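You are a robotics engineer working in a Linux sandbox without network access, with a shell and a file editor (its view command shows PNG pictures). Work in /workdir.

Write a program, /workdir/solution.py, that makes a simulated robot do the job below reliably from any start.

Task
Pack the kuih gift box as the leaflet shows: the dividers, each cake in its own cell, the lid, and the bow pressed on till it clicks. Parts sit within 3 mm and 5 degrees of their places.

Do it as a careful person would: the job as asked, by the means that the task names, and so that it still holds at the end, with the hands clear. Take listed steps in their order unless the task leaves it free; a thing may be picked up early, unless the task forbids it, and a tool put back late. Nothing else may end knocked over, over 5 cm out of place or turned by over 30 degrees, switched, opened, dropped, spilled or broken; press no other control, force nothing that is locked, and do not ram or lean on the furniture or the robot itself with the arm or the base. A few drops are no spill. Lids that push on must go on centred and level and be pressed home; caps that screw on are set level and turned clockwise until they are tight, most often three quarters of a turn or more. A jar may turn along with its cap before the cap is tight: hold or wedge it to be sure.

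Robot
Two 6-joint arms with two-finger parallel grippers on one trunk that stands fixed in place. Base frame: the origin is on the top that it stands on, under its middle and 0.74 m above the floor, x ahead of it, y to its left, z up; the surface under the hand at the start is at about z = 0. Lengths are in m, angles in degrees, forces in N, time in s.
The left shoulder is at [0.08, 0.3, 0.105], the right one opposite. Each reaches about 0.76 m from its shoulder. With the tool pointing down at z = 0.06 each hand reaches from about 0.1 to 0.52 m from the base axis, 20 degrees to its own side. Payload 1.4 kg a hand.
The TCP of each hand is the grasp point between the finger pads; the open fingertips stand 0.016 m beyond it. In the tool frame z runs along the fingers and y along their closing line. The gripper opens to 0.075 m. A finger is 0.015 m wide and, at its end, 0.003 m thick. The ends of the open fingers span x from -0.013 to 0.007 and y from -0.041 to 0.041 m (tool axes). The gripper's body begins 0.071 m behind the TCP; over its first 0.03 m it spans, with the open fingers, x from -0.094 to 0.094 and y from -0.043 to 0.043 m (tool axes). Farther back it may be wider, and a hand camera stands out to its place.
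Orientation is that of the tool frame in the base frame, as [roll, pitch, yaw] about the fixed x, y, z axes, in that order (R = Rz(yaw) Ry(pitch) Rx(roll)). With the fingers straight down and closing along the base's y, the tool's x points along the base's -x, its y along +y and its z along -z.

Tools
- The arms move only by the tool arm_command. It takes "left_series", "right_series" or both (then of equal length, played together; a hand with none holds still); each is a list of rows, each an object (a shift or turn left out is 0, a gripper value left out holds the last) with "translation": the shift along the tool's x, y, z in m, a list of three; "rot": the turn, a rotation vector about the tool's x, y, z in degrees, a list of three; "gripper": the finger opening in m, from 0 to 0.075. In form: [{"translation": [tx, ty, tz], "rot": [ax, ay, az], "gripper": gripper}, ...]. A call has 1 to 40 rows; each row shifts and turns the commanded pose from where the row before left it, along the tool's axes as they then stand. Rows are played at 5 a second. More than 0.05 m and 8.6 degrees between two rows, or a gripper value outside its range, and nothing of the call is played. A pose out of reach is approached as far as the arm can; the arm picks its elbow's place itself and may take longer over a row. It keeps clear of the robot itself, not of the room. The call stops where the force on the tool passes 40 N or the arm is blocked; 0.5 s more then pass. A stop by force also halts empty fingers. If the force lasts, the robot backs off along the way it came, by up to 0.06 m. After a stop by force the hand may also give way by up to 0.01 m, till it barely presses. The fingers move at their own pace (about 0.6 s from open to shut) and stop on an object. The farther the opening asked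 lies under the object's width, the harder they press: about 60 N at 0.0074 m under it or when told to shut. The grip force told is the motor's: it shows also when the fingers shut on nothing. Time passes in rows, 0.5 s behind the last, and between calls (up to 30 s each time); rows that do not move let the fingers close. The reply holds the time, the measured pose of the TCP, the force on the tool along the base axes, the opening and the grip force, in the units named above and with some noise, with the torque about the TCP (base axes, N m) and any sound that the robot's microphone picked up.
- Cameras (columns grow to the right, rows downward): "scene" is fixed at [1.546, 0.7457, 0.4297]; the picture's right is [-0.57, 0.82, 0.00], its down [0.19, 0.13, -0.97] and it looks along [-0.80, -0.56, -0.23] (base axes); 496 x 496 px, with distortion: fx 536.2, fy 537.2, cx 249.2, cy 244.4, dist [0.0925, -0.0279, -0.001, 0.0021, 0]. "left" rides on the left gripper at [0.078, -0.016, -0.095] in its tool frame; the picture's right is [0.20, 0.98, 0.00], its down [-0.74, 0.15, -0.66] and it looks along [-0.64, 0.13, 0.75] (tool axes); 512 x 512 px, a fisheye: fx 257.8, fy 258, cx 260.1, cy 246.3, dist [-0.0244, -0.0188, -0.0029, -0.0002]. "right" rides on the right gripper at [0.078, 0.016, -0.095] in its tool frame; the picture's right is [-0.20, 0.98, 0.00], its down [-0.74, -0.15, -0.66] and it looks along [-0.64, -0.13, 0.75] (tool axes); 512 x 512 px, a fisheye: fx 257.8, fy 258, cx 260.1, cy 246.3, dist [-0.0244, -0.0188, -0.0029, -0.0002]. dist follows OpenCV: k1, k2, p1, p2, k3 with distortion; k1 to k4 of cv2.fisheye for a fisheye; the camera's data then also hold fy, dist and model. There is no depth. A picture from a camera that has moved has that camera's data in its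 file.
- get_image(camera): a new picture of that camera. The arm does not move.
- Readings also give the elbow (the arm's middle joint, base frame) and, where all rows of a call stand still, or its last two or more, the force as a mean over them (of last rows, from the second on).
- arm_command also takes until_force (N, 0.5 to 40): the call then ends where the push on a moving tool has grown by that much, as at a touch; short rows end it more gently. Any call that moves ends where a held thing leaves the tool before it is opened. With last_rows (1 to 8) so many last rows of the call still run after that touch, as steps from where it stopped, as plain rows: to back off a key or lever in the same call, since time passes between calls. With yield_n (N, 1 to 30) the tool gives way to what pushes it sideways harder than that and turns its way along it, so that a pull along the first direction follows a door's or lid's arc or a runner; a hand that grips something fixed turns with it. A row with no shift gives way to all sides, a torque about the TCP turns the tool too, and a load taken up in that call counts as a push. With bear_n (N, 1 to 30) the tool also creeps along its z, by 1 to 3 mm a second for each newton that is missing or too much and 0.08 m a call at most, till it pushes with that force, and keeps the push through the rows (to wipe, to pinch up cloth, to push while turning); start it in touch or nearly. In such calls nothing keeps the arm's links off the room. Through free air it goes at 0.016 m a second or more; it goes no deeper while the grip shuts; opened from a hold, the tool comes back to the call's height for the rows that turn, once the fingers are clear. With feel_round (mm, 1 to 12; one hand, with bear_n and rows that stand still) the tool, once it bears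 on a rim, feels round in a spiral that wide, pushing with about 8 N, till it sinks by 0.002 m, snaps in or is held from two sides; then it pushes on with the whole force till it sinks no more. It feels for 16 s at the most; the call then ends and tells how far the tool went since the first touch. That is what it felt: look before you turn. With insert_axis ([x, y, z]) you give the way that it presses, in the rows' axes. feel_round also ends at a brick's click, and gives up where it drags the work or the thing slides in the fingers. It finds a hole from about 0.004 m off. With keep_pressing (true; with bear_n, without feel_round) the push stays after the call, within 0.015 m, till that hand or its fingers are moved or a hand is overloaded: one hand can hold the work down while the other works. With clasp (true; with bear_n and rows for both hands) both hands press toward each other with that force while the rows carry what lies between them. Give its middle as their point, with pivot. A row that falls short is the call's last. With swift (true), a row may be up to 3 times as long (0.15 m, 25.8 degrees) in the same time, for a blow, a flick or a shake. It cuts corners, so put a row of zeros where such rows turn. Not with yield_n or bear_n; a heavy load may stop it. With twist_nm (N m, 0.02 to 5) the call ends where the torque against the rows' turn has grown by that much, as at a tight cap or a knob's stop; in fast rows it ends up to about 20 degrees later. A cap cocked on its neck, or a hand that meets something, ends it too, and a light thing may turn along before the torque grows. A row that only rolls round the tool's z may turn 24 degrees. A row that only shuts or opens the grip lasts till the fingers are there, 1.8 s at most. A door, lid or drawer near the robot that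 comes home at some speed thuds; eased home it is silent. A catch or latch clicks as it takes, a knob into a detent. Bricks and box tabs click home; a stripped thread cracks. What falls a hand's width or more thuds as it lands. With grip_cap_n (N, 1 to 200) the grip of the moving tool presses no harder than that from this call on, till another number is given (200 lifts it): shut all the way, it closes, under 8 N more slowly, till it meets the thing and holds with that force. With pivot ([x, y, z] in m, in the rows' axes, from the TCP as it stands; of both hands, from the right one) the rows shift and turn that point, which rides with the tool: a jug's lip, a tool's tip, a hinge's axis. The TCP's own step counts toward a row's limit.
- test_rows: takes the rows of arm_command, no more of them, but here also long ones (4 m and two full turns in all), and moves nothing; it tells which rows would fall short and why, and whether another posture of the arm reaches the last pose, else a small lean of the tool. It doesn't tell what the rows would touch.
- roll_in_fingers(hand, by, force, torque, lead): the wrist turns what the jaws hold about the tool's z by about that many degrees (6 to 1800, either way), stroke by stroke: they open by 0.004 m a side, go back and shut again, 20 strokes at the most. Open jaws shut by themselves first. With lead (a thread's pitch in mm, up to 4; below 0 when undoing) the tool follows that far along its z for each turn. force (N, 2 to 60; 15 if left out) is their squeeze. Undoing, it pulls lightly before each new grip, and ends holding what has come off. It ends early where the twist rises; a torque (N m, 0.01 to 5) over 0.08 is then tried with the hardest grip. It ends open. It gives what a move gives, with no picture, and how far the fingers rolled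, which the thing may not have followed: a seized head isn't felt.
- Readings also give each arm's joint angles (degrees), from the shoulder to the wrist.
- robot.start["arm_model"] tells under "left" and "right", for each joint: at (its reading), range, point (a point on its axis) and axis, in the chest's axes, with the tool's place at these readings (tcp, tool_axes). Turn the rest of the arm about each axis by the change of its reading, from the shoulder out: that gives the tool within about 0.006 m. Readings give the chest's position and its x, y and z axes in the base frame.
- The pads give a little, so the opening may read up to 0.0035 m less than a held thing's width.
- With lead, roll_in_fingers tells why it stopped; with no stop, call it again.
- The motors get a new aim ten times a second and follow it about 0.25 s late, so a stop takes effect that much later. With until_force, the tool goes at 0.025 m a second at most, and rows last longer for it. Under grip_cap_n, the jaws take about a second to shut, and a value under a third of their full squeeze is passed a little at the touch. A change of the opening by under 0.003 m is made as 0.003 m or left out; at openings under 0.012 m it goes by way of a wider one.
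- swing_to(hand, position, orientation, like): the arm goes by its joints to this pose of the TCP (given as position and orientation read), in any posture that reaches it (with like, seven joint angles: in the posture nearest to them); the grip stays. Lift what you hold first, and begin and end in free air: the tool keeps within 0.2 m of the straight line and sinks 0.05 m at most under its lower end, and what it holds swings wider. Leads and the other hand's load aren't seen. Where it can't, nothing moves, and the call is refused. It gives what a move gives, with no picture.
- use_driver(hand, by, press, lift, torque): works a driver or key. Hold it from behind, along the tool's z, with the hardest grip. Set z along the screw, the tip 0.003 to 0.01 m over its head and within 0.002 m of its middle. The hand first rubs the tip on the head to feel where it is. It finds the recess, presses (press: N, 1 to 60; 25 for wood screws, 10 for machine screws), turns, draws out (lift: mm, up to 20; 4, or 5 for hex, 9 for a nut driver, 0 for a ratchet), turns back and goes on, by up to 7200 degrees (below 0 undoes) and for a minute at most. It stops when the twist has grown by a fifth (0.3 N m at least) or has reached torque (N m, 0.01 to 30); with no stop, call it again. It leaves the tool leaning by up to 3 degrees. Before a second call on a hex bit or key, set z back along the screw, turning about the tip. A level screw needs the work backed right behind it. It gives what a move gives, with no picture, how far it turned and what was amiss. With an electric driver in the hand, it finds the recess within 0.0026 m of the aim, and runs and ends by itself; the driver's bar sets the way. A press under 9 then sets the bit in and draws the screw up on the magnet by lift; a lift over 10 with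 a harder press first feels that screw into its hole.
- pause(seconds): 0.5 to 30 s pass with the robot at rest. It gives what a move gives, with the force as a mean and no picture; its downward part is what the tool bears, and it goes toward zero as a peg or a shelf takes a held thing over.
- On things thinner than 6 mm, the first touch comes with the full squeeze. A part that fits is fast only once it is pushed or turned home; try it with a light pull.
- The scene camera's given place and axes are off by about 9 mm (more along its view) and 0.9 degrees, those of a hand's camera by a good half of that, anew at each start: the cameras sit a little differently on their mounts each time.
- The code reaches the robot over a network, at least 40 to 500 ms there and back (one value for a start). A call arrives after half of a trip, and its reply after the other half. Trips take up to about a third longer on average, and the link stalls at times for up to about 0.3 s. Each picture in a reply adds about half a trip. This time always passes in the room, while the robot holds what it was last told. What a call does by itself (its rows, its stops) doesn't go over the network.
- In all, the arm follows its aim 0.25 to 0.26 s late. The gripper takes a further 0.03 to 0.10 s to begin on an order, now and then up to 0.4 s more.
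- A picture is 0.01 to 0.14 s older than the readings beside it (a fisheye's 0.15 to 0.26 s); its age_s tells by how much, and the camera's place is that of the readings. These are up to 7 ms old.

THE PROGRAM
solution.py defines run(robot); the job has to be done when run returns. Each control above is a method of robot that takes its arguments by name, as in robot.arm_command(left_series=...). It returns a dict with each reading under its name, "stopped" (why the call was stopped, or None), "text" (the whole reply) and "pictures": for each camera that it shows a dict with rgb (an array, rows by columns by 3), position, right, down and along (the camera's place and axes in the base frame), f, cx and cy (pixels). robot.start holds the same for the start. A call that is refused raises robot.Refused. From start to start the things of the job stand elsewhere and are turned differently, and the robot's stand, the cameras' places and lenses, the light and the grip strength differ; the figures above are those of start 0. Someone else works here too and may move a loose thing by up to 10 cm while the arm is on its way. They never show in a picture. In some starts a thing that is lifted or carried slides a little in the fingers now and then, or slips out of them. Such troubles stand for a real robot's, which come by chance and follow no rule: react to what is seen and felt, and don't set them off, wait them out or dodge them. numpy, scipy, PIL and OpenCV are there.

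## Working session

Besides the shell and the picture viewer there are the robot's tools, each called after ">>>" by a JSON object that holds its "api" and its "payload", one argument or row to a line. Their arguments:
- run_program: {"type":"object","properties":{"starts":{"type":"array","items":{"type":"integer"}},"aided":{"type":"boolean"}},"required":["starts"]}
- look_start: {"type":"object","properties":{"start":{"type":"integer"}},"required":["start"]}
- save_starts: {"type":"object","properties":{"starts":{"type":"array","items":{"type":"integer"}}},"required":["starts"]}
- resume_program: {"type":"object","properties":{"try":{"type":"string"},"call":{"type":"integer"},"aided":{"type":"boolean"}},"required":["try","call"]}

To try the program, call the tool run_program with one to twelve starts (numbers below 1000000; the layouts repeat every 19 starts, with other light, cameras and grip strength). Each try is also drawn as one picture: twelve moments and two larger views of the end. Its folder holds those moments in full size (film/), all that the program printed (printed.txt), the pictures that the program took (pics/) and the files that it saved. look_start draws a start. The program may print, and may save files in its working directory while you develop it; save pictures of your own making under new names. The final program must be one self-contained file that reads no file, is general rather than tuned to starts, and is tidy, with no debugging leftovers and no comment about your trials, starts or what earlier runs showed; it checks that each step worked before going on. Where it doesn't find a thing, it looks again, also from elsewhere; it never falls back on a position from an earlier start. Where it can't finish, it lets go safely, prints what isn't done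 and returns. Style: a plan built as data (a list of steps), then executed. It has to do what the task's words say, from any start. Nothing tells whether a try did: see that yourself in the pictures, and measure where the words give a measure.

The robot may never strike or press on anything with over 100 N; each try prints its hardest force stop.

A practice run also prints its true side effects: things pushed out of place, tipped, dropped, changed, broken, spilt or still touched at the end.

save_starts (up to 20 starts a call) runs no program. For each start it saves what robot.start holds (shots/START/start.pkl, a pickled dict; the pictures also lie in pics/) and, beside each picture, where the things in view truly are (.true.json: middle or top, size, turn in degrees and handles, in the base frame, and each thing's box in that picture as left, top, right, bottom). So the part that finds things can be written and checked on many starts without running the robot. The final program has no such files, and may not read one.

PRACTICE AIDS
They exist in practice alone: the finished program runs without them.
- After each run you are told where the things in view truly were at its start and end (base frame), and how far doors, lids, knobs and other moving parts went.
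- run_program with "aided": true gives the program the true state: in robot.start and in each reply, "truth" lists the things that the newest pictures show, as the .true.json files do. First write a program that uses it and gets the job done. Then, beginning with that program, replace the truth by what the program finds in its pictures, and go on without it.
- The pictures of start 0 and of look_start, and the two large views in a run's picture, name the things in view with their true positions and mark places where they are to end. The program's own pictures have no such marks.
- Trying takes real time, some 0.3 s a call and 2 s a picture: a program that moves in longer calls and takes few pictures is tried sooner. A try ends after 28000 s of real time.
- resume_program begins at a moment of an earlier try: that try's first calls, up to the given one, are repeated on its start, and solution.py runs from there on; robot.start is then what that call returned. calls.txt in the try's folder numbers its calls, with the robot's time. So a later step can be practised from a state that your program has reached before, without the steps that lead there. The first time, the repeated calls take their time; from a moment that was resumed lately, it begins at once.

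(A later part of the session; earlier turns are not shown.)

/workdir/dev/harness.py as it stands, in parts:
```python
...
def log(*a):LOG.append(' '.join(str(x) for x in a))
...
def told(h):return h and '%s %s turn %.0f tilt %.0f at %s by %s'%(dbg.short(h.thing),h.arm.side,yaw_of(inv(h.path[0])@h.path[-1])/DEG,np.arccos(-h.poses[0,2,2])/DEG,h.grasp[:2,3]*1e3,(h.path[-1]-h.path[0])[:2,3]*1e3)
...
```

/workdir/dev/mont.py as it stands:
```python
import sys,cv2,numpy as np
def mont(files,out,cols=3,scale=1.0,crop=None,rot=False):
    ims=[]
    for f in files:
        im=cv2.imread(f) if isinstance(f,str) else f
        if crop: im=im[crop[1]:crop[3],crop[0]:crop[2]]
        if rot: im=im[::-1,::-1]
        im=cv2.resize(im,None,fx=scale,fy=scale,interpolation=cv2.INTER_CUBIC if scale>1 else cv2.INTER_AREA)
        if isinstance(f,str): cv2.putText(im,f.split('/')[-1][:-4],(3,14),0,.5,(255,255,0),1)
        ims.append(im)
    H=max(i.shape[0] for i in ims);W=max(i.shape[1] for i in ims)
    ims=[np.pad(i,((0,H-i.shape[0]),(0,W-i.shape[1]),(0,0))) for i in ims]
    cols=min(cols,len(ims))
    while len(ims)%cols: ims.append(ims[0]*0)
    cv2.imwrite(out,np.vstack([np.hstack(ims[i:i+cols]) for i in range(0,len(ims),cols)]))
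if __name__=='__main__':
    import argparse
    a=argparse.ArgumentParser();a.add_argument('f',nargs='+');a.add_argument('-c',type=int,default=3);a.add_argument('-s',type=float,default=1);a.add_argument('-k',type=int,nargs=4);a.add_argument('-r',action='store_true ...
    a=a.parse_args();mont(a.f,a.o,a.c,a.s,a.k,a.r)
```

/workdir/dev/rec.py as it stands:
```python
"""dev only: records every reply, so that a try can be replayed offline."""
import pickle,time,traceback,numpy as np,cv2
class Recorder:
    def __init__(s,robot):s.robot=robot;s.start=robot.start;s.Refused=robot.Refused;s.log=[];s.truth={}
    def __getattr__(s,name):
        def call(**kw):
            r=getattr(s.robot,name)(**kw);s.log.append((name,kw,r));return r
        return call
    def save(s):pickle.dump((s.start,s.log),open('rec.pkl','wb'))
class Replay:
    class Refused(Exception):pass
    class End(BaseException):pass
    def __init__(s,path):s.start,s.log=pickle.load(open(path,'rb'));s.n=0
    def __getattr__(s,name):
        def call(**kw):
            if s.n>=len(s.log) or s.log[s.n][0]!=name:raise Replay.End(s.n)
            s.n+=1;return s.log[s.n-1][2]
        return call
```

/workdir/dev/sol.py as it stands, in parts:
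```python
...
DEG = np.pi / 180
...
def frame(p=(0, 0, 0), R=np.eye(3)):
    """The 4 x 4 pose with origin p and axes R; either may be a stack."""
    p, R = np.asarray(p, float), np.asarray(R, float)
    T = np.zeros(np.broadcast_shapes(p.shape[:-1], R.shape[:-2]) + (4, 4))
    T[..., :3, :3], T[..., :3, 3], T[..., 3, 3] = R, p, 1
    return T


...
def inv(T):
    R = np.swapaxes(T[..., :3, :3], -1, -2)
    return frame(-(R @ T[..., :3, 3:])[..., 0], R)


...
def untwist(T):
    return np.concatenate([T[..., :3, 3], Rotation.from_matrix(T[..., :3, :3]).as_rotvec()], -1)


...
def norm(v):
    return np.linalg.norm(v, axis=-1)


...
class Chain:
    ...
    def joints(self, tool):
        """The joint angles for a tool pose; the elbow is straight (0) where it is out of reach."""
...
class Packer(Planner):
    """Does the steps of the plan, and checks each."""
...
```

View /workdir/dev/v.png

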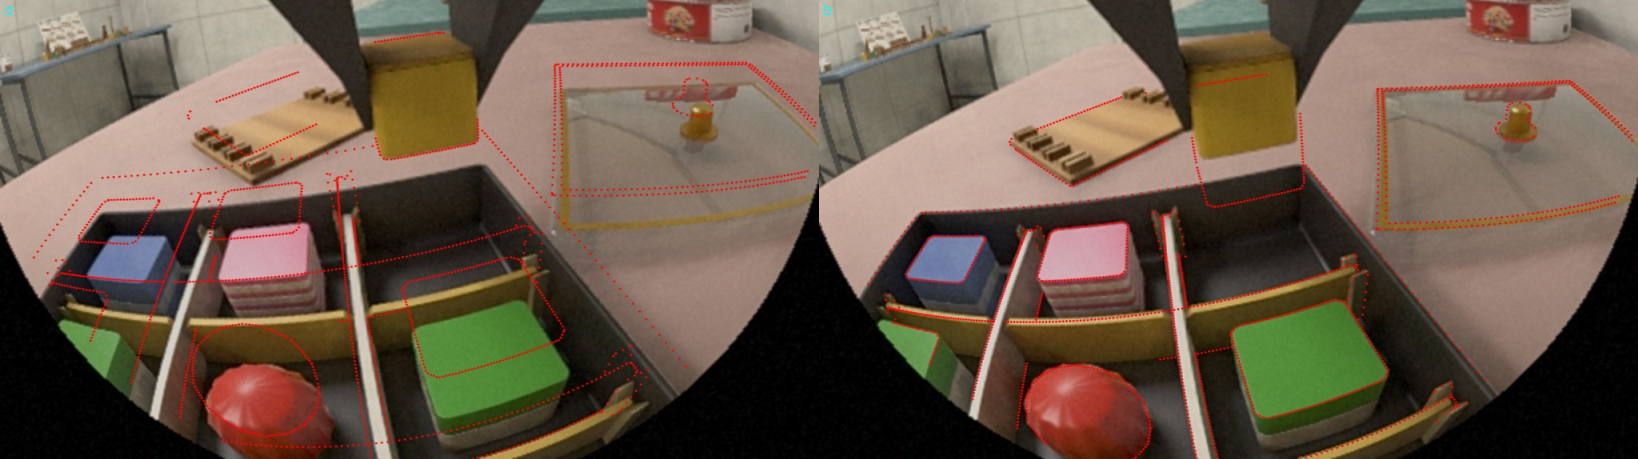

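```bash
cd /workdir/dev; cat > t.py <<'E'
from harness import *
import glob
np.set_printoptions(precision=2,suppress=True)
for run in sorted(glob.glob('/workdir/runs/081_*')):
    R=Replay(run+'/rec.pkl')
    W=Packer(R);last={a.side:R.start for a in W.arms};mount={}
    for a in W.arms:
        p=R.start['pictures'][a.side];mount[a.side]=inv(a.told(R.start))@frame(p['position'],np.array([p['right'],p['down'],p['along']]).T)
    D=[]
    for n,(name,kw,r) in enumerate(R.log):
        if name=='arm_command':
            for a in W.arms:
                if a.side+'_position' in r:last[a.side]=r
            continue
        s=kw['camera'];a=W.arms[s=='right'];p=r['pictures'][s]
        cam=frame(p['position'],np.array([p['right'],p['down'],p['along']]).T)
        d=(cam-a.told(last[s])@mount[s])[:3,3]*1e3
        D.append([n+1,norm(d),*d,a.chain.joints(a.told(last[s]))[2]/DEG,p['age_s']])
    D=np.array(D);print(run[-8:],np.percentile(D[:,1],[50,90,99]));print(D[np.argsort(-D[:,1])[:4]])
    if '112' in run:print(D[D[:,0]==480]);print(R.log[478][2]['text']);print(R.log[479][2]['text']);print([(np.round(np.array(x['translation'])*1e3,1),np.round(x['rot'],1)) for x in R.log[478][1]['right_series'][-7:]])
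    del R,W
E
python3 t.py | cut -c1-900
```

```text
start110 [0.85 1.32 1.75]
[[110.     1.91   1.38  -1.31  -0.16  33.95   0.18]
 [100.     1.76   1.28  -1.14  -0.4   34.06   0.2 ]
 [414.     1.75   0.18   1.37   1.07  84.73   0.2 ]
 [104.     1.72   1.31  -1.06  -0.33  30.7    0.2 ]]
start111 [0.57 1.02 1.39]
[[318.     1.51   0.61  -0.08   1.38  38.36   0.23]
 [ 82.     1.4    1.06  -0.88   0.25 107.96   0.24]
 [471.     1.37   0.5   -1.2    0.42  36.81   0.22]
 [113.     1.28   0.97  -0.82   0.1   97.59   0.22]]
start112 [0.75 1.14 1.43]
[[287.     1.63   1.28   0.23  -0.98  63.2    0.21]
 [401.     1.48   1.05   0.95  -0.43  24.22   0.19]
 [321.     1.37   0.54   1.21  -0.36  27.08   0.21]
 [215.     1.33  -1.32  -0.13  -0.01 122.24   0.23]]
[[480.     0.27  -0.12   0.18   0.16  12.74   0.23]]
time: 861.8
left_position: [0.2124, 0.4288, 0.3217]
left_orientation: [-179.4, 45.6, -139.0]
left_ft_force: [2.1, -1.1, 0.1]
left_mean force: [0.83, -0.6, 0.54]
left_torque: [0.02, 0.0, 0.05]
left_width: 0.0396
left_grip_force: 0.0
left_joint angles: [-40.6, -29.7, 0.0, 85.7, 78.4, 89.7, 0.3]
left_elbow: [-0.024, 0.2281, 0.3338]
right_position: [0.5568, -0.0038, 0.072]
right_orientation: [-177.9, 31.2, -158.5]
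right_ft_force: [4.5, 3.4, 1.0]
right_mean force: [-2.54, -1.26, -0.22]
right_torque: [-0.06, 0.09, -0.04]
right_width: 0.0297
right_grip_force: 1.5
right_joint angles: [32.3, 61.3, 0.0, 26.5, 61.7, 97.6, 9.3]
right_elbow: [0.2728, -0.166, 0.2318]
right joints allow a turn about the tool's z of: [110.0, -130.0]
chest position: [0.0001, 0.0001, 0.1049]
chest axes: [[1.0, 0.0, 0.0], [0.0, 1.0, 0.0], [0.0, 0.0, 1.0]]
taken
[(array([-15.3,  -0.6,  18.9]), array([-1. , -0.4, -1.5])), (array([-13.4,  -2.9,  20.2]), array([-1. , -0.5, -1.5])), (array([-11.1,  -5.2,  21. ]), array([-1. , -0.6, -1.6])), (array([-5.9, -4.8, 14.4]), array([-0.6, -0.4, -1.1])), (array([-2.4, -2.7,  7.2]), array([-0.3, -0.2, -0.6])), (array([0., 0., 0.]), array([0., 0., 0.])), (array([0., 0., 0.]), array([0., 0., 0.]))]
start113 [0.73 1.28 2.06]
[[281.     2.25  -2.24  -0.13   0.21  82.55   0.2 ]
 [197.     2.07  -1.9    0.31   0.75  76.58   0.21]
 [199.     1.99  -1.8   -0.52  -0.68  81.58   0.2 ]
 [178.     1.74  -1.67   0.48   0.13  49.73   0.21]]
start114 [0.88 1.42 1.87]
[[254.     2.16   1.44  -1.43  -0.74  78.96   0.22]
 [246.     1.88   1.42  -1.2   -0.27  77.79   0.22]
 [ 27.     1.85  -1.31   1.29   0.22  54.59   0.19]
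 [248.     1.84   1.27  -1.24  -0.47  84.7    0.22]]
start115 [0.85 1.51 2.16]
[[172.     2.71  -1.97  -1.58   0.99  72.01   0.19]
 [163.     2.18  -1.66  -1.32   0.49  72.67   0.18]
 [248.     2.08  -1.61  -1.2    0.54  53.16   0.19]
 [250.     1.98  -1.37  -1.35   0.44  57.66   0.18]]
```

```bash
cd /workdir/dev; cat > t.py <<'E'
from harness import *
import glob
np.set_printoptions(precision=2,suppress=True)
for run in sorted(glob.glob('/workdir/runs/081_*'))[:4]:
    R=Replay(run+'/rec.pkl')
    W=Packer(R);last={a.side:R.start for a in W.arms};mount={};kws={}
    D=[]
    for n,(name,kw,r) in enumerate(R.log):
        if name=='arm_command':
            for a in W.arms:
                if a.side+'_series' in kw:last[a.side]=r;kws[a.side]=kw[a.side+'_series']
            continue
        s=kw['camera'];a=W.arms[s=='right'];p=r['pictures'][s]
        cam=frame(p['position'],np.array([p['right'],p['down'],p['along']]).T)
        M=inv(a.told(last[s]))@cam
        p=R.start['pictures'][a.side];m0=inv(a.told(R.start))@frame(p['position'],np.array([p['right'],p['down'],p['along']]).T)
        free=norm(np.array(kws[s][-1]['translation']))<1e-6
        D.append([s=='right',free,*(untwist(M@inv(m0))/U),*((M-m0)[:3,3]*1e3)])
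    D=np.array(D)
    for s in (0,1):
      for f in (0,1):
        E=D[(D[:,0]==s)&(D[:,1]==f),2:];print(run[-3:],s,f,len(E),'mean',E.mean(0),'sd',E.std(0))
    del R,W
E
python3 t.py | cut -c1-900
```

```text
110 0 0 45 mean [-0.36  0.1   0.56 -0.01  0.03  0.03 -0.4   0.14  0.52] sd [0.27 0.46 0.3  0.03 0.05 0.03 0.28 0.45 0.27]
110 0 1 38 mean [-0.33  0.19  0.63 -0.01  0.04  0.03 -0.39  0.22  0.58] sd [0.21 0.48 0.28 0.03 0.04 0.02 0.25 0.48 0.26]
110 1 0 40 mean [-0.75 -0.04 -0.14  0.04 -0.    0.02 -0.74  0.07 -0.13] sd [0.45 0.35 0.31 0.05 0.03 0.04 0.42 0.34 0.3 ]
110 1 1 33 mean [-0.76 -0.01 -0.2   0.04  0.    0.04 -0.78  0.11 -0.19] sd [0.36 0.35 0.27 0.05 0.04 0.03 0.36 0.36 0.27]
111 0 0 0 mean [nan nan nan nan nan nan nan nan nan] sd [nan nan nan nan nan nan nan nan nan]
111 0 1 19 mean [ 0.13 -0.45 -0.37  0.04 -0.    0.03  0.13 -0.35 -0.38] sd [0.2  0.32 0.21 0.05 0.04 0.03 0.21 0.33 0.2 ]
111 1 0 65 mean [ 0.16 -0.04 -0.14 -0.08 -0.03  0.    0.2  -0.17 -0.11] sd [0.43 0.41 0.32 0.06 0.05 0.05 0.45 0.41 0.3 ]
111 1 1 64 mean [ 0.1  -0.16 -0.08 -0.08 -0.02  0.    0.13 -0.28 -0.07] sd [0.36 0.29 0.28 0.04 0.04 0.03 0.37 0.31 0.26]
112 0 0 64 mean [ 0.26  0.33  0.32  0.04 -0.    0.01  0.26  0.41  0.31] sd [0.42 0.4  0.4  0.05 0.06 0.06 0.4  0.37 0.36]
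112 0 1 55 mean [0.2  0.29 0.4  0.03 0.   0.01 0.19 0.36 0.39] sd [0.3  0.23 0.31 0.04 0.03 0.03 0.33 0.27 0.3 ]
112 1 0 11 mean [ 0.15  0.45  0.19 -0.01  0.08 -0.    0.02  0.44  0.08] sd [0.34 0.68 0.37 0.04 0.07 0.06 0.26 0.64 0.32]
112 1 1 17 mean [-0.01  0.39 -0.03 -0.01  0.06 -0.01 -0.11  0.37 -0.11] sd [0.15 0.33 0.17 0.05 0.05 0.03 0.15 0.35 0.19]
113 0 0 62 mean [-0.3  -0.28 -0.19  0.02 -0.01 -0.02 -0.29 -0.27 -0.19] sd [0.47 0.67 0.37 0.05 0.05 0.06 0.47 0.64 0.34]
113 0 1 50 mean [-0.22 -0.31 -0.3   0.03 -0.01 -0.01 -0.19 -0.27 -0.29] sd [0.34 0.49 0.24 0.04 0.03 0.04 0.35 0.52 0.23]
113 1 0 0 mean [nan nan nan nan nan nan nan nan nan] sd [nan nan nan nan nan nan nan nan nan]
113 1 1 5 mean [-0.08 -0.14  0.19 -0.02 -0.04  0.03 -0.03 -0.14  0.24] sd [0.28 0.34 0.26 0.04 0.02 0.03 0.29 0.35 0.27]/workdir/dev/t.py:22: RuntimeWarning: Mean of empty slice.
  E=D[(D[:,0]==s)&(D[:,1]==f),2:];print(run[-3:],s,f,len(E),'mean',E.mean(0),'sd',E.std(0))
numpy/_core/_methods.py:136: RuntimeWarning: invalid value encountered in divide
  ret = um.true_divide(
numpy/_core/_methods.py:222: RuntimeWarning: Degrees of freedom <= 0 for slice
  ret = _var(a, axis=axis, dtype=dtype, out=out, ddof=ddof,
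numpy/_core/_methods.py:180: RuntimeWarning: invalid value encountered in divide
  arrmean = um.true_divide(arrmean, div, out=arrmean,
numpy/_core/_methods.py:211: RuntimeWarning: invalid value encountered in divide
  ret = um.true_divide(
```

```bash
cd /workdir/dev; grep -h "^SITS.*cake\|^WAY.*cake\|^SETBACK" ../runs/081_start112/log.txt | cut -c1-90 | head -48 | sed 's/  */ /g'
```

```text
WAY yellow cake left 1.7 tilt 20 at [ 3.9 -0. 21.5]
SITS yellow cake True [0.7 0.5 0.1] 0.1 -0.0
WAY pink cake right 1.3 tilt 20 at [-3.9 0. 21.5]
SITS pink cake True [ 0.5 -0.6 0.1] 0.1 0.2
WAY blue cake right 1.6 tilt 20 at [-3.9 0. 21.5]
SITS blue cake True [-0.2 0.2 0. ] 0.1 0.1
WAY red cake left 1.6 tilt 20 at [ 3.9 -0. 20. ]
SITS red cake True [0.5 0.7 0.1] 0.1 45.0
WAY green cake left 1.2 tilt 20 at [-0. -3.9 21.5]
SITS green cake True [ 1.3 -0.1 0.1] 0.1 0.1
WAY green cake left 1.8 tilt 35 at [-0. -5.1 21.5]
SITS green cake False [ 8.5 -1.3 -0.2] 0.1 -1.4
SETBACK the green cake does not sit right
SITS green cake False [ 8.5 -1.3 -0.2] 0.1 -1.5
WAY green cake left 3.1 tilt 35 at [-0. -5.1 21.5]
SITS green cake False [ 3.3 -0. -0. ] 0.1 0.2
SETBACK the green cake does not sit right
SITS green cake False [ 3.4 -0.1 -0. ] 0.1 0.2
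WAY green cake left 2.4 tilt 35 at [-0. -5.1 21.5]
SITS green cake False [2.4 0.4 0.1] 0.1 0.1
SETBACK the green cake does not sit right
SITS green cake False [2.5 0.4 0.1] 0.1 0.1
WAY green cake left 2.5 tilt 35 at [-0. -5.1 21.5]
SITS green cake False [ 2.6 0.4 -0.1] 0.1 0.3
SETBACK the green cake does not sit right
SITS green cake False [ 2.6 0.4 -0.1] 0.1 0.3
WAY green cake left 2.5 tilt 35 at [-0. -5.1 21.5]
SITS green cake False [ 2.4 1.9 -0. ] 0.1 0.0
SETBACK the green cake does not sit right
SITS green cake False [ 2.5 1.9 -0. ] 0.1 -0.0
WAY green cake left 3.3 tilt 35 at [-0. -5.1 21.5]
SITS green cake True [ 0.7 0.9 -0. ] 0.1 0.1
WAY blue cake left 3.4 tilt 35 at [ 5.1 -0. 21.5]
SITS blue cake True [1.3 0.5 0.2] 0.1 -0.2
WAY pink cake left 1.9 tilt 35 at [-0. -5.1 21.5]
SITS pink cake True [-0.2 -1. 0.1] 0.1 0.2
WAY yellow cake right 3.1 tilt 35 at [ 0. 5.1 21.5]
SETBACK the box is not where it was
WAY yellow cake None
WAY yellow cake None
SETBACK there is no way to take the yellow cake to its place
WAY yellow cake None
WAY yellow cake None
SETBACK there is no way to take the yellow cake to its place
WAY yellow cake None
WAY yellow cake None
SETBACK there is no way to take the yellow cake to its place
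WAY yellow cake None
```

```bash
cd /workdir/dev; sed -n 1,150p src/i_ways.py
```

```text
# ---------------------------------------------------------------- choosing grips

def pinch(x, low, tilt):
    """The tool in a thing's axes, its pads at x and its lowest point at low (mm), tilted by so many degrees."""
    rise = 9 * np.sin(abs(tilt) * DEG) + 8 * np.cos(tilt * DEG)
    return shift(x * MM, 0, (low + rise) * MM) @ leaning(tilt) @ shift(2 * MM, 0, -6 * MM)


def fingertip(tilt):
    """The tool, tilted by so many degrees, with its shut fingertips at the origin."""
    return leaning(tilt) @ shift(-np.minimum(3 + np.asarray(tilt) / 3, 6.5) * MM, 0, -14.5 * MM)


def side_tip(tilt, roll):
    """The tool, tilted, splayed and rolled onto either side, with its lower fingertip at the origin."""
    return leaning(tilt) @ about(2, roll * np.pi / 2) @ shift(-3 * MM, roll * (SPLAY / 2 + 2.7 * MM), -14 * MM)


@contextlib.contextmanager
def supposing(places):
    """Lets things stand elsewhere, each on what it stands on now, for the length of a thought."""
    known = {thing: thing.local for thing in places}
    try:
        for thing in places:
            thing.local = places[thing]
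        yield
    finally:
        for thing in places:
            thing.local = known[thing]


def shares(parts):
    """Weights for these parts by which each family counts the same."""
    families = [part.family for part in parts]
    return np.array([1 / families.count(family) / len(set(families)) for family in families])


class Hold:
    """The ways to grip a kind of thing: variants (tool pose, cost), each in all turns of the thing's symmetry.

    The fingers open by spare beyond its width, and never shut farther on a soft thing than it gives (mm).
    """

    def __init__(self, turns, variants, width, spare, force, give=None):
        poses, costs = zip(*variants)
        self.turns = about(2, np.arange(turns) * 2 * np.pi / turns)[:, None]
        self.grasps = self.turns @ np.array(poses)
        self.costs, self.width, self.spare, self.force = np.array(costs), width * MM, spare * MM, force
        self.shut = (width - give) * MM if give else 0


def upright(low, tilts, cost=0):
    return [(pinch(0, low, tilt), cost + ((tilt - 12) / 30) ** 2) for tilt in tilts]


CAKE_TILTS = (-8, 2, 12, 20, 28, 35, 42)
DIVIDER = Hold(2, [(pinch(x, 12.5, tilt), (tilt / 50) ** 4 + max(-x - 50 + tilt / 3, 0) ** 2 / 1500)
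                   for x in (-77, -70, -62, -54, -46, -8) for tilt in (0, 10, 20, 28, 35, 41, 46, 50, 53, 55)]
               + [(pinch(-83, 12.5, tilt), (tilt / 50) ** 4 + .5) for tilt in (46, 50, 53, 56, 59)], 3, 14, 200)
HOLDS = {
    'yellow divider': DIVIDER,
    'white divider': DIVIDER,
    **{tint + ' cake': Hold(4, upright(6, CAKE_TILTS) + upright(13, CAKE_TILTS, 1.5), 32, 18.4, 1, 7.7)
       for tint in ('pink', 'yellow', 'blue', 'green')},
    'red cake': Hold(24, upright(4.5, CAKE_TILTS), 34, 18.7, 1, 8),
    'lid': Hold(4, [(about(2, turn * DEG) @ pose, cost) for turn in range(0, 90, 15)
                    for pose, cost in upright(21.5, (0, 10, 18, 25, 32, 38, 44))], 15.6, 22, 200),
    'bow': Hold(24, upright(13, CAKE_TILTS), 45, 17, 4, 13.5),
    'box': Hold(4, [(shift(0, 91.5 * MM) @ about(2, turn) @ pinch(x, 23, tilt), (tilt / 45) ** 2 + abs(x) / 150)
                    for turn in (0, np.pi) for x in (-59, 0, 59) for tilt in (0, 12, 24, 36, 46)], 3, 18, 30),
}
RUN_UP = 7.3 * MM       # gentle fingers shut 3 mm at a time: from this far off their third step takes a soft thing
PICK_LIFTS = ((0, 0), (.012, .003), (.028, .028))       # up and back along the tool: at the thing, above it, hovering
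PUT_LIFTS = ((0, 0), (.05, 0))
DRAW = 55 * MM                                          # how far a divider may be drawn out and still stand in its slot
SPLAY = 50 * MM
LID_BEARINGS = square(78, 16, 3)                        # where a fingertip may bear on the lid to slide it (mm)
FOOTPRINTS = dict(box=(92, 92), lid=(96, 96), rack=(89, 60))      # half their sides (mm)


def footing(plan, thing, poses):
    """The least room round a flat thing at each pose."""
    points = np.array(brick(*np.linspace(-1, 1, 13) * np.c_[list(FOOTPRINTS[thing.kind])], [0]))
    return View.sample(plan, World.cells(apply(poses, points * MM))).min(-1)


class Slides:
    """The poses to which a flat thing can be slid over a floor plan, and how long the way to each is."""

    def __init__(self, thing, plan, turns=0):
        nodes = np.moveaxis(np.mgrid[-35:36, -35:36, -turns:turns + 1], 0, -1)
        self.nodes, self.start, self.pitch = nodes.reshape(-1, 3), thing.pose, np.array([.012, .012, 7.5 * DEG])
        home, room = len(self.nodes) // 2, np.full(len(self.nodes), -1.)
        poses = self.poses(self.nodes)
        roomy = View.sample(plan, World.cells(poses[:, :3, 3])) > min(FOOTPRINTS[thing.kind]) * MM - .015
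        roomy[home] = True
        room[roomy] = footing(plan, thing, poses[roomy])
        free = np.flatnonzero(room >= min(room[home] - MM, 2 * MM))
        a, b = free[cKDTree(self.nodes[free]).query_pairs(1.8, output_type='ndarray').T]
        tight = np.exp(.5 - (room[a] + room[b]) / .015)
        weights = norm((self.nodes[a] - self.nodes[b]) * self.pitch * [1, 1, .15]) * (1 + 3 * tight)
        self.lengths, self.before = dijkstra(csr_matrix((weights, (a, b)), room.shape * 2), False, home, True)
        self.goals = np.flatnonzero(np.isfinite(self.lengths))

    def poses(self, nodes):
        x, y, turn = (nodes * self.pitch).T
        return shift(x, y) @ self.start @ about(2, turn)

    def path(self, goal):
        """The poses on the way to a goal, smoothed."""
        way = [goal]
        while self.before[way[0]] >= 0:
            way.insert(0, self.before[way[0]])
        nodes = self.nodes[np.pad(way, 2, 'edge')]
        return self.poses((nodes[:-2] + nodes[1:-1] + nodes[2:]) / 3)


@dataclass
class Way:
    """One way to put a part in: the arm, the thing, the tool in the thing's axes and the thing's place in the box."""
    cost: float
    arm: Arm
    thing: Thing
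    grasp: np.ndarray
    place: np.ndarray


@dataclass
class Haul:
    """One way to slide a thing: the fingers' opening, its poses and the tool's, and where things stand after it."""
    arm: Arm
    thing: Thing
    opening: float
    path: np.ndarray
    poses: np.ndarray
    after: dict

    @property
    def grasp(self):
        return inv(self.path[0]) @ self.poses[0]

    def sweep(self):
        """Balls that fill the room that it takes."""
        hand = self.arm.balls(self.arm.joints_for(np.r_[self.poses, raised(self.poses, *PICK_LIFTS[-1])]), self.opening)
        return np.concatenate([*hand, *carry(self.path, self.thing.bulk.balls)])


class Planner(Mover):
    """Weighs the grips by reach and by room."""
```

```bash
cd /workdir/dev; n=$(grep -n "^CK 15" ../runs/081_start112/log.txt | cut -d: -f1); sed -n "$n,$((n+75))p" ../runs/081_start112/log.txt | sed 's/  */ /g; s/\[ /[/g' | cut -c1-150; sed -n 150,215p src/i_ways.py
```

```text
CK 15 271
STEP put in the green cake of picture 5
WAY green cake left 1.8 tilt 35 at [-0. -5.1 21.5]
 272 t508 l 12 p [280.7 -138. 75.7] lag [-2.1 -1. 2.9] F [2.6 -2.7 1. ] w50.2 g0.0 miss [0.5 -0.2 -0.4] 0.2
look 81 left gc:88,92/224/3267/116 
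 274 t511 l 7 p [278.3 -152.8 40.9] lag [-0.9 0. -4.8] F [0.9 0.5 1.2] w50.2 g0.2 miss [0.2 -0.1 1.3] 0.2
look 82 left gc:72,91/336/4602/116 
 276 t514 l 4 p [278.8 -155. 26.4] lag [-1.7 0.6 -4.7] F [0.5 -0.6 1.7] w50.2 g0.0 miss [0.9 -0.5 1.2] 0.4
 277 t515 l 3 p [278.4 -154.3 22.9] lag [-1. -0.6 2.3] F [1.3 -1.7 -0.3] w50.2 g0.0 miss [0.4 0.2 -2.3] 0.3
 278 t517 l 3 p [278.1 -154. 23.5] lag [-1.2 -1.4 4.9] F [0.8 -0.3 -1.6] w50.2 g0.0 miss [0.1 0.5 -1.7] 0.2
 279 t518 l 2 p [277.7 -154.4 24.7] lag [-0.8 -0.9 3.3] F [1.4 -1.4 -0.7] w39.2 g0.0 
 280 t520 l 5 p [277.3 -154. 26.6] lag [-0.7 -1.5 1.3] F [0.8 -1.2 0. ] w29.5 g1.5 
 281 t523 l 8 p [276.6 -152.6 74.8] lag [0.2 -1.6 5.2] F [0.1 0. -1.5] w29.5 g2.2 miss [0.3 1.9 -1.7] 0.5
look 83 left gc:90,83/198/2976/127 inhand [5.5 0.4 34.9 99.8 -100. -42.9]
 283 t525 l 4 p [275.7 -140. 110.8] lag [2.4 -0.9 4. ] F [-1.4 0.8 -2.7] w29.5 g2.1 miss [-2. 1.5 -0.5] 0.5
 284 t529 l 15 p [487.9 3.7 79.9] lag [0.6 0.2 0.8] F [0.6 -0.9 0.2] w29.5 g1.8 miss [-0.4 0.4 -4.1] 0.8
look 84 left gc:87,83/192/2918/126 box:86,97/920/15120/139 inhand [5.2 0.4 35.3 99.9 -100. -42.9]
 286 t531 l 1 p [488.3 4.5 75. ] lag [0.2 -0.1 -4.3] F [0.5 -0.7 3. ] w29.5 g1.4 miss [0.2 0.8 1. ] 0.4
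look 85 left gc:87,83/194/2911/127 box:85,95/965/16560/137 inhand [5. 0.5 35.5 99.9 -100.1 -42.8]
 288 t535 l 7 p [489.9 3.4 40.6] lag [-2.3 0.6 -6. ] F [0.4 -0.5 1.8] w29.5 g2.3 miss [1.1 -1.7 2.6] 0.6
 289 t536 l 3 p [490. 2.7 38.4] lag [-2.8 0.9 -6.9] F [0.7 -0.1 1.2] w29.5 g2.0 miss [2. -1.3 3.2] 0.6
 290 t538 l 3 p [490. 2.8 38.5] lag [-3.6 -0.5 -7. ] F [4.1 -1.3 2. ] w29.5 g2.4 miss [2.9 0.1 3.3] 0.7
 291 t539 l 3 p [490.1 2.9 38.1] lag [-3.6 2.4 -7.3] F [4.3 -1.7 2.8] w29.5 g1.9 miss [1.5 -2.2 2.9] 0.7
 292 t541 l 3 p [489.8 2.6 38.2] lag [-4.3 1.2 -7.2] F [1.6 -0.7 1.4] w29.5 g2.2 miss [2. -1.2 3. ] 0.7
 293 t542 l 3 p [490.1 2.8 38.1] lag [-4.1 1.7 -7.3] F [3. -1.4 2.5] w29.5 g2.5 miss [2.4 -0.8 2.9] 0.7
 294 t544 l 2 p [490.4 3. 38.1] lag [-3.5 1.3 -6.4] F [2.2 -0.5 2.2] w40.5 g0.0 
 295 t546 l 9 p [488.6 4.5 83.6] lag [2.1 -1.1 7.6] F [1. -0.8 -1. ] w40.5 g0.1 miss [-1.5 2.2 -4.2] 1.1
look 86 left gc:97,96/158/1249/111 box:88,95/955/14177/132 
 297 t550 l 8 p [485.1 30.1 100.9] lag [0.9 -2.1 2. ] F [-5. 3. -2.3] w40.5 g0.0 miss [-1.7 1.7 -4.6] 0.9
look 87 left gc:100,100/144/1167/110 
SITS green cake False [8.5 -1.3 -0.2] 0.1 -1.4
SETBACK the green cake does not sit right
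 299 t553 l 4 p [473.8 46.8 110.3] lag [-1.8 0.8 1.6] F [4.4 -2.3 1.1] w40.5 g0.2 miss [2.4 -0.3 0.9] 0.2
look 88 left gc:100,100/124/834/110 
SITS green cake False [8.5 -1.3 -0.2] 0.1 -1.5
WAY green cake left 3.1 tilt 35 at [-0. -5.1 21.5]
 301 t556 l 7 p [485.4 14.4 76.4] lag [1.3 -2.8 -0.5] F [-7.2 3. -2.4] w50.6 g0.0 miss [-2.6 1.5 -1.9] 0.6
 302 t557 l 2 p [485.7 13.7 76.4] lag [0.2 -1.7 -1.2] F [-3.9 2. -1. ] w39.6 g0.1 
look 89 left gc:99,98/152/1285/111 
 304 t561 l 7 p [491. -1.3 41.7] lag [0.7 -1. -3.9] F [-5.1 2.3 0. ] w39.6 g0.1 miss [-1.4 0.5 0.1] 0.3
look 90 left gc:48,97/150/1298/109 
 306 t564 l 4 p [492.2 -3.5 27.1] lag [-0.1 -0.6 -3.7] F [0.4 0. 1.2] w39.6 g0.1 miss [-0.7 -0. -0. ] 0.2
 307 t565 l 2 p [492.1 -3.5 27. ] lag [-0.2 -0.6 -3.6] F [-0.1 0.3 0.9] w39.6 g0.1 
 308 t567 l 5 p [491.8 -3.7 25.4] lag [-0.2 -0.8 -2. ] F [-2.1 1.3 0.2] w29.9 g2.3 
 309 t570 l 7 p [490.4 -3. 68. ] lag [0.9 -0.9 4.2] F [-4.1 2. -1.7] w29.9 g2.8 miss [-1.2 1.5 -6.9] 1.1
look 91 left gc:91,93/184/3683/105 inhand [4.5 0.1 22. 109.3 -109.4 -31.2]
 311 t572 l 3 p [493.1 -7.9 77.4] lag [-0.1 -0.4 -2.8] F [-3. 2. -0.6] w29.7 g1.5 miss [-0.9 0.1 0. ] 0.4
look 92 left gc:93,90/182/3636/104 box:88,92/995/15885/132 inhand [4.6 0.1 22. 109.5 -109.5 -30.9]
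 313 t574 l 1 p [492.9 -9.2 65.9] lag [0.7 -1.1 -0.7] F [1.6 0.3 0.4] w29.7 g0.8 miss [-0.9 0.3 -1.1] 0.4
look 93 left gc:91,91/184/3615/105 box:88,92/960/14674/136 inhand [4.6 0.1 22.1 109.6 -109.5 -31. ]
 315 t578 l 7 p [493. -10.6 34.4] lag [0.7 -0.5 -1.3] F [6.9 -4.5 1.7] w29.7 g1.8 miss [-0.9 -0.9 3.3] 0.2
 316 t579 l 3 p [492.5 -9.5 26.5] lag [1. -0.1 -2.1] F [-1.4 0.7 -0.3] w29.7 g2.3 miss [-0.3 1.3 -1.6] 0.4
 317 t581 l 3 p [493.3 -8.5 27.3] lag [1.4 -0.7 1.9] F [-3.1 1.1 -0.8] w29.7 g1.1 miss [-0.5 1.1 -0.8] 0.3
 318 t582 l 3 p [494. -9.2 28.6] lag [0.6 -0.4 2.2] F [-1.2 1. -1.2] w29.7 g1.4 miss [-0.6 -0.8 0.4] 0.1
 319 t584 l 2 p [493.9 -9.3 28.1] lag [0.6 -0.5 2.8] F [3.5 -1.8 -0.1] w39.6 g0.1 
 320 t586 l 7 p [493.8 -9.7 74.1] lag [-0.4 0.2 1.1] F [-0.6 -0.1 -0.3] w39.6 g0.0 miss [0.1 0.3 -3.8] 0.3
look 94 left gc:97,98/176/1773/111 box:87,92/955/14630/137 
 322 t590 l 10 p [464.7 26. 114.5] lag [-0.9 -0.5 3. ] F [5.2 -2.5 1.4] w39.6 g0.2 miss [0.7 -0.2 -0.5] 0.3
look 95 left gc:100,100/132/993/110 
SITS green cake False [3.3 -0. -0. ] 0.1 0.2
SETBACK the green cake does not sit right
 324 t593 l 4 p [460.5 20.6 102.2] lag [-0.1 -0.6 2.5] F [5.3 -3.3 1.2] w39.6 g0.1 miss [-0.1 -0.1 0. ] 0.2
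look 96 left gc:100,100/136/957/109 
SITS green cake False [3.4 -0.1 -0. ] 0.1 0.2
WAY green cake left 2.4 tilt 35 at [-0. -5.1 21.5]
 326 t597 l 11 p [485.6 5.3 78.2] lag [1.3 0.4 -2.2] F [-4.6 1.9 -1.2] w50.6 g0.1 miss [-1.2 0.4 -0.3] 0.3
 327 t598 l 2 p [486.1 5.5 77.8] lag [0.4 0.3 -2. ] F [-4.1 1.7 -1.3] w39.6 g0.0 
look 97 left gc:97,100/154/1317/110 
 329 t602 l 7 p [493.7 -6.5 43.1] lag [-0.4 0.2 -5.1] F [0.3 0.2 1.8] w39.6 g0.1 miss [-0.2 -0.8 1.3] 0.3
look 98 left gc:48,97/162/1352/110 
 331 t605 l 4 p [493.7 -9.4 28.1] lag [-0.8 0.1 -4.6] F [-1.6 1.5 0.7] w39.6 g0.0 miss [0.1 -0.6 0.8] 0.3
 332 t606 l 2 p [493.7 -9.4 28.1] lag [-0.8 -0. -4.3] F [-0.6 0.7 0.7] w39.6 g0.0 
 333 t608 l 5 p [493. -8.6 24.3] lag [-0.1 -0.8 -0.6] F [-3.2 1.8 0.1] w29.9 g1.9 
 334 t611 l 7 p [491.7 -7.9 67.6] lag [1.2 -0.2 3.7] F [2.7 -1.6 0. ] w29.9 g1.7 miss [-1.4 0.9 -6.5] 0.7
look 99 left gc:90,93/186/3711/104 inhand [5.7 0. 18.7 108.7 -108.7 -32. ]
 336 t613 l 3 p [494.9 -10.5 73.6] lag [-1.2 -1.1 -1.7] F [-0.9 0.7 -0.5] w29.9 g1.8 miss [0.5 0.9 -1.2] 0.2

    def __init__(self, robot):
        super().__init__(robot)
        self.packed, self.clicked, self.setbacks = {}, False, 0

    def gape(self, thing):
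        """How far the fingers open to take a thing; in a cell there is less room."""
        hold = HOLDS[thing.kind]
        in_box = thing.family == 'cake' and self.level(thing.kind, thing.pose) == FLOOR
        return hold.width + (RUN_UP if in_box else hold.spare)

    def efforts(self, arm, poses, lifts, opening=None, but=()):
        """The cost of having the tool at each pose and above it; room counts if an opening is given."""
        q = arm.joints_for(np.array([raised(poses, *lift) for lift in lifts]))
        cost = arm.strain(q).max(0)
        able = np.isfinite(cost)
        if opening is not None and able.any():
            room = self.room(arm, q[:, able], opening, but, alone=True).min(0)
            cost[able] += np.where(room > MM, 3 * MM / np.maximum(room, MM), np.inf)
        return cost

    def grasps(self, thing):
        """The tool's possible poses in a thing's axes, by turn and variant; a held thing has but one variant."""
        hold = HOLDS[thing.kind]
        return hold.turns @ inv(thing.local) if self.holder(thing) else hold.grasps

    def picks(self, arm, thing, but=()):
        hold = HOLDS[thing.kind]
        if self.holder(thing):
            return np.where((np.arange(len(hold.turns))[:, None] == 0) & (arm.held is thing), 0, np.inf)
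        under = [self.rack] * ('divider' in thing.kind) + [self.tray] * ('cake' in thing.kind)
        poses = thing.pose @ hold.grasps
        return hold.costs + self.efforts(arm, poses, PICK_LIFTS, self.gape(thing), (thing, *under, *but))

    def puts(self, arm, part, boxes, but=None):
        places = boxes @ raised(part.place, .008 * ('divider' in part.kind))
        poses = places[..., None, None, :, :] @ self.grasps(self.spares(part)[0])
        return self.efforts(arm, poses, PUT_LIFTS, but and HOLDS[part.kind].width + 5 * MM, but)

    def spares(self, part):
        """The things that may serve as a part: the one that was taken for it, or else those not yet packed."""
        if part in self.packed:
            return [self.packed[part]]
        return [thing for thing in self.found(*self.packed.values()) if thing.kind == part.kind]

    def way(self, part, things=None):
        """The best way to put a part in with the box where it stands, or None."""
        best, grasps = None, self.grasps(self.spares(part)[0])
        for arm, thing in itertools.product(self.arms, things or self.spares(part)):
            picks = self.picks(arm, thing)
            if np.isfinite(picks).any():
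                puts = self.puts(arm, part, self.box.pose, (thing,))
                costs = picks.min(0) + puts.min(0) + .3 * norm(arm.pose[:3, 3] - thing.pose[:3, 3])
                k = (costs + self.dice.random(len(costs)) * max(self.setbacks - 1, 0)).argmin()
                if costs[k] < (best.cost if best else np.inf):
                    grasp = grasps[picks[:, k].argmin(), k]
                    best = Way(costs[k], arm, thing, grasp, part.place @ grasps[puts[:, k].argmin(), k] @ inv(grasp))
        return best

    def drag(self, thing, path, *but):
        """The best haul that leads a thing along a path in a grip, or None; things in but are no obstacle."""
        grasps, gape, choices = HOLDS[thing.kind].grasps.reshape(-1, 4, 4), self.gape(thing), []
        for arm in (arm for arm in self.arms if arm.held is None):
            cost = self.picks(arm, thing, but).ravel() + arm.strain(arm.joints_for(path[:, None] @ grasps)).max(0)
            choices += [(cost[k], arm, path @ grasps[k]) for k in np.argsort(cost)[:8] if np.isfinite(cost[k])]
        for _, arm, poses in sorted(choices, key=lambda choice: choice[0]):
```

```bash
cd /workdir/dev; python3 mont.py ../runs/081_start112/L0{83,85,86,93,94,95}.jpg -c 3 -s 1 -k 280 420 780 900
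```

```text
(no output)
```

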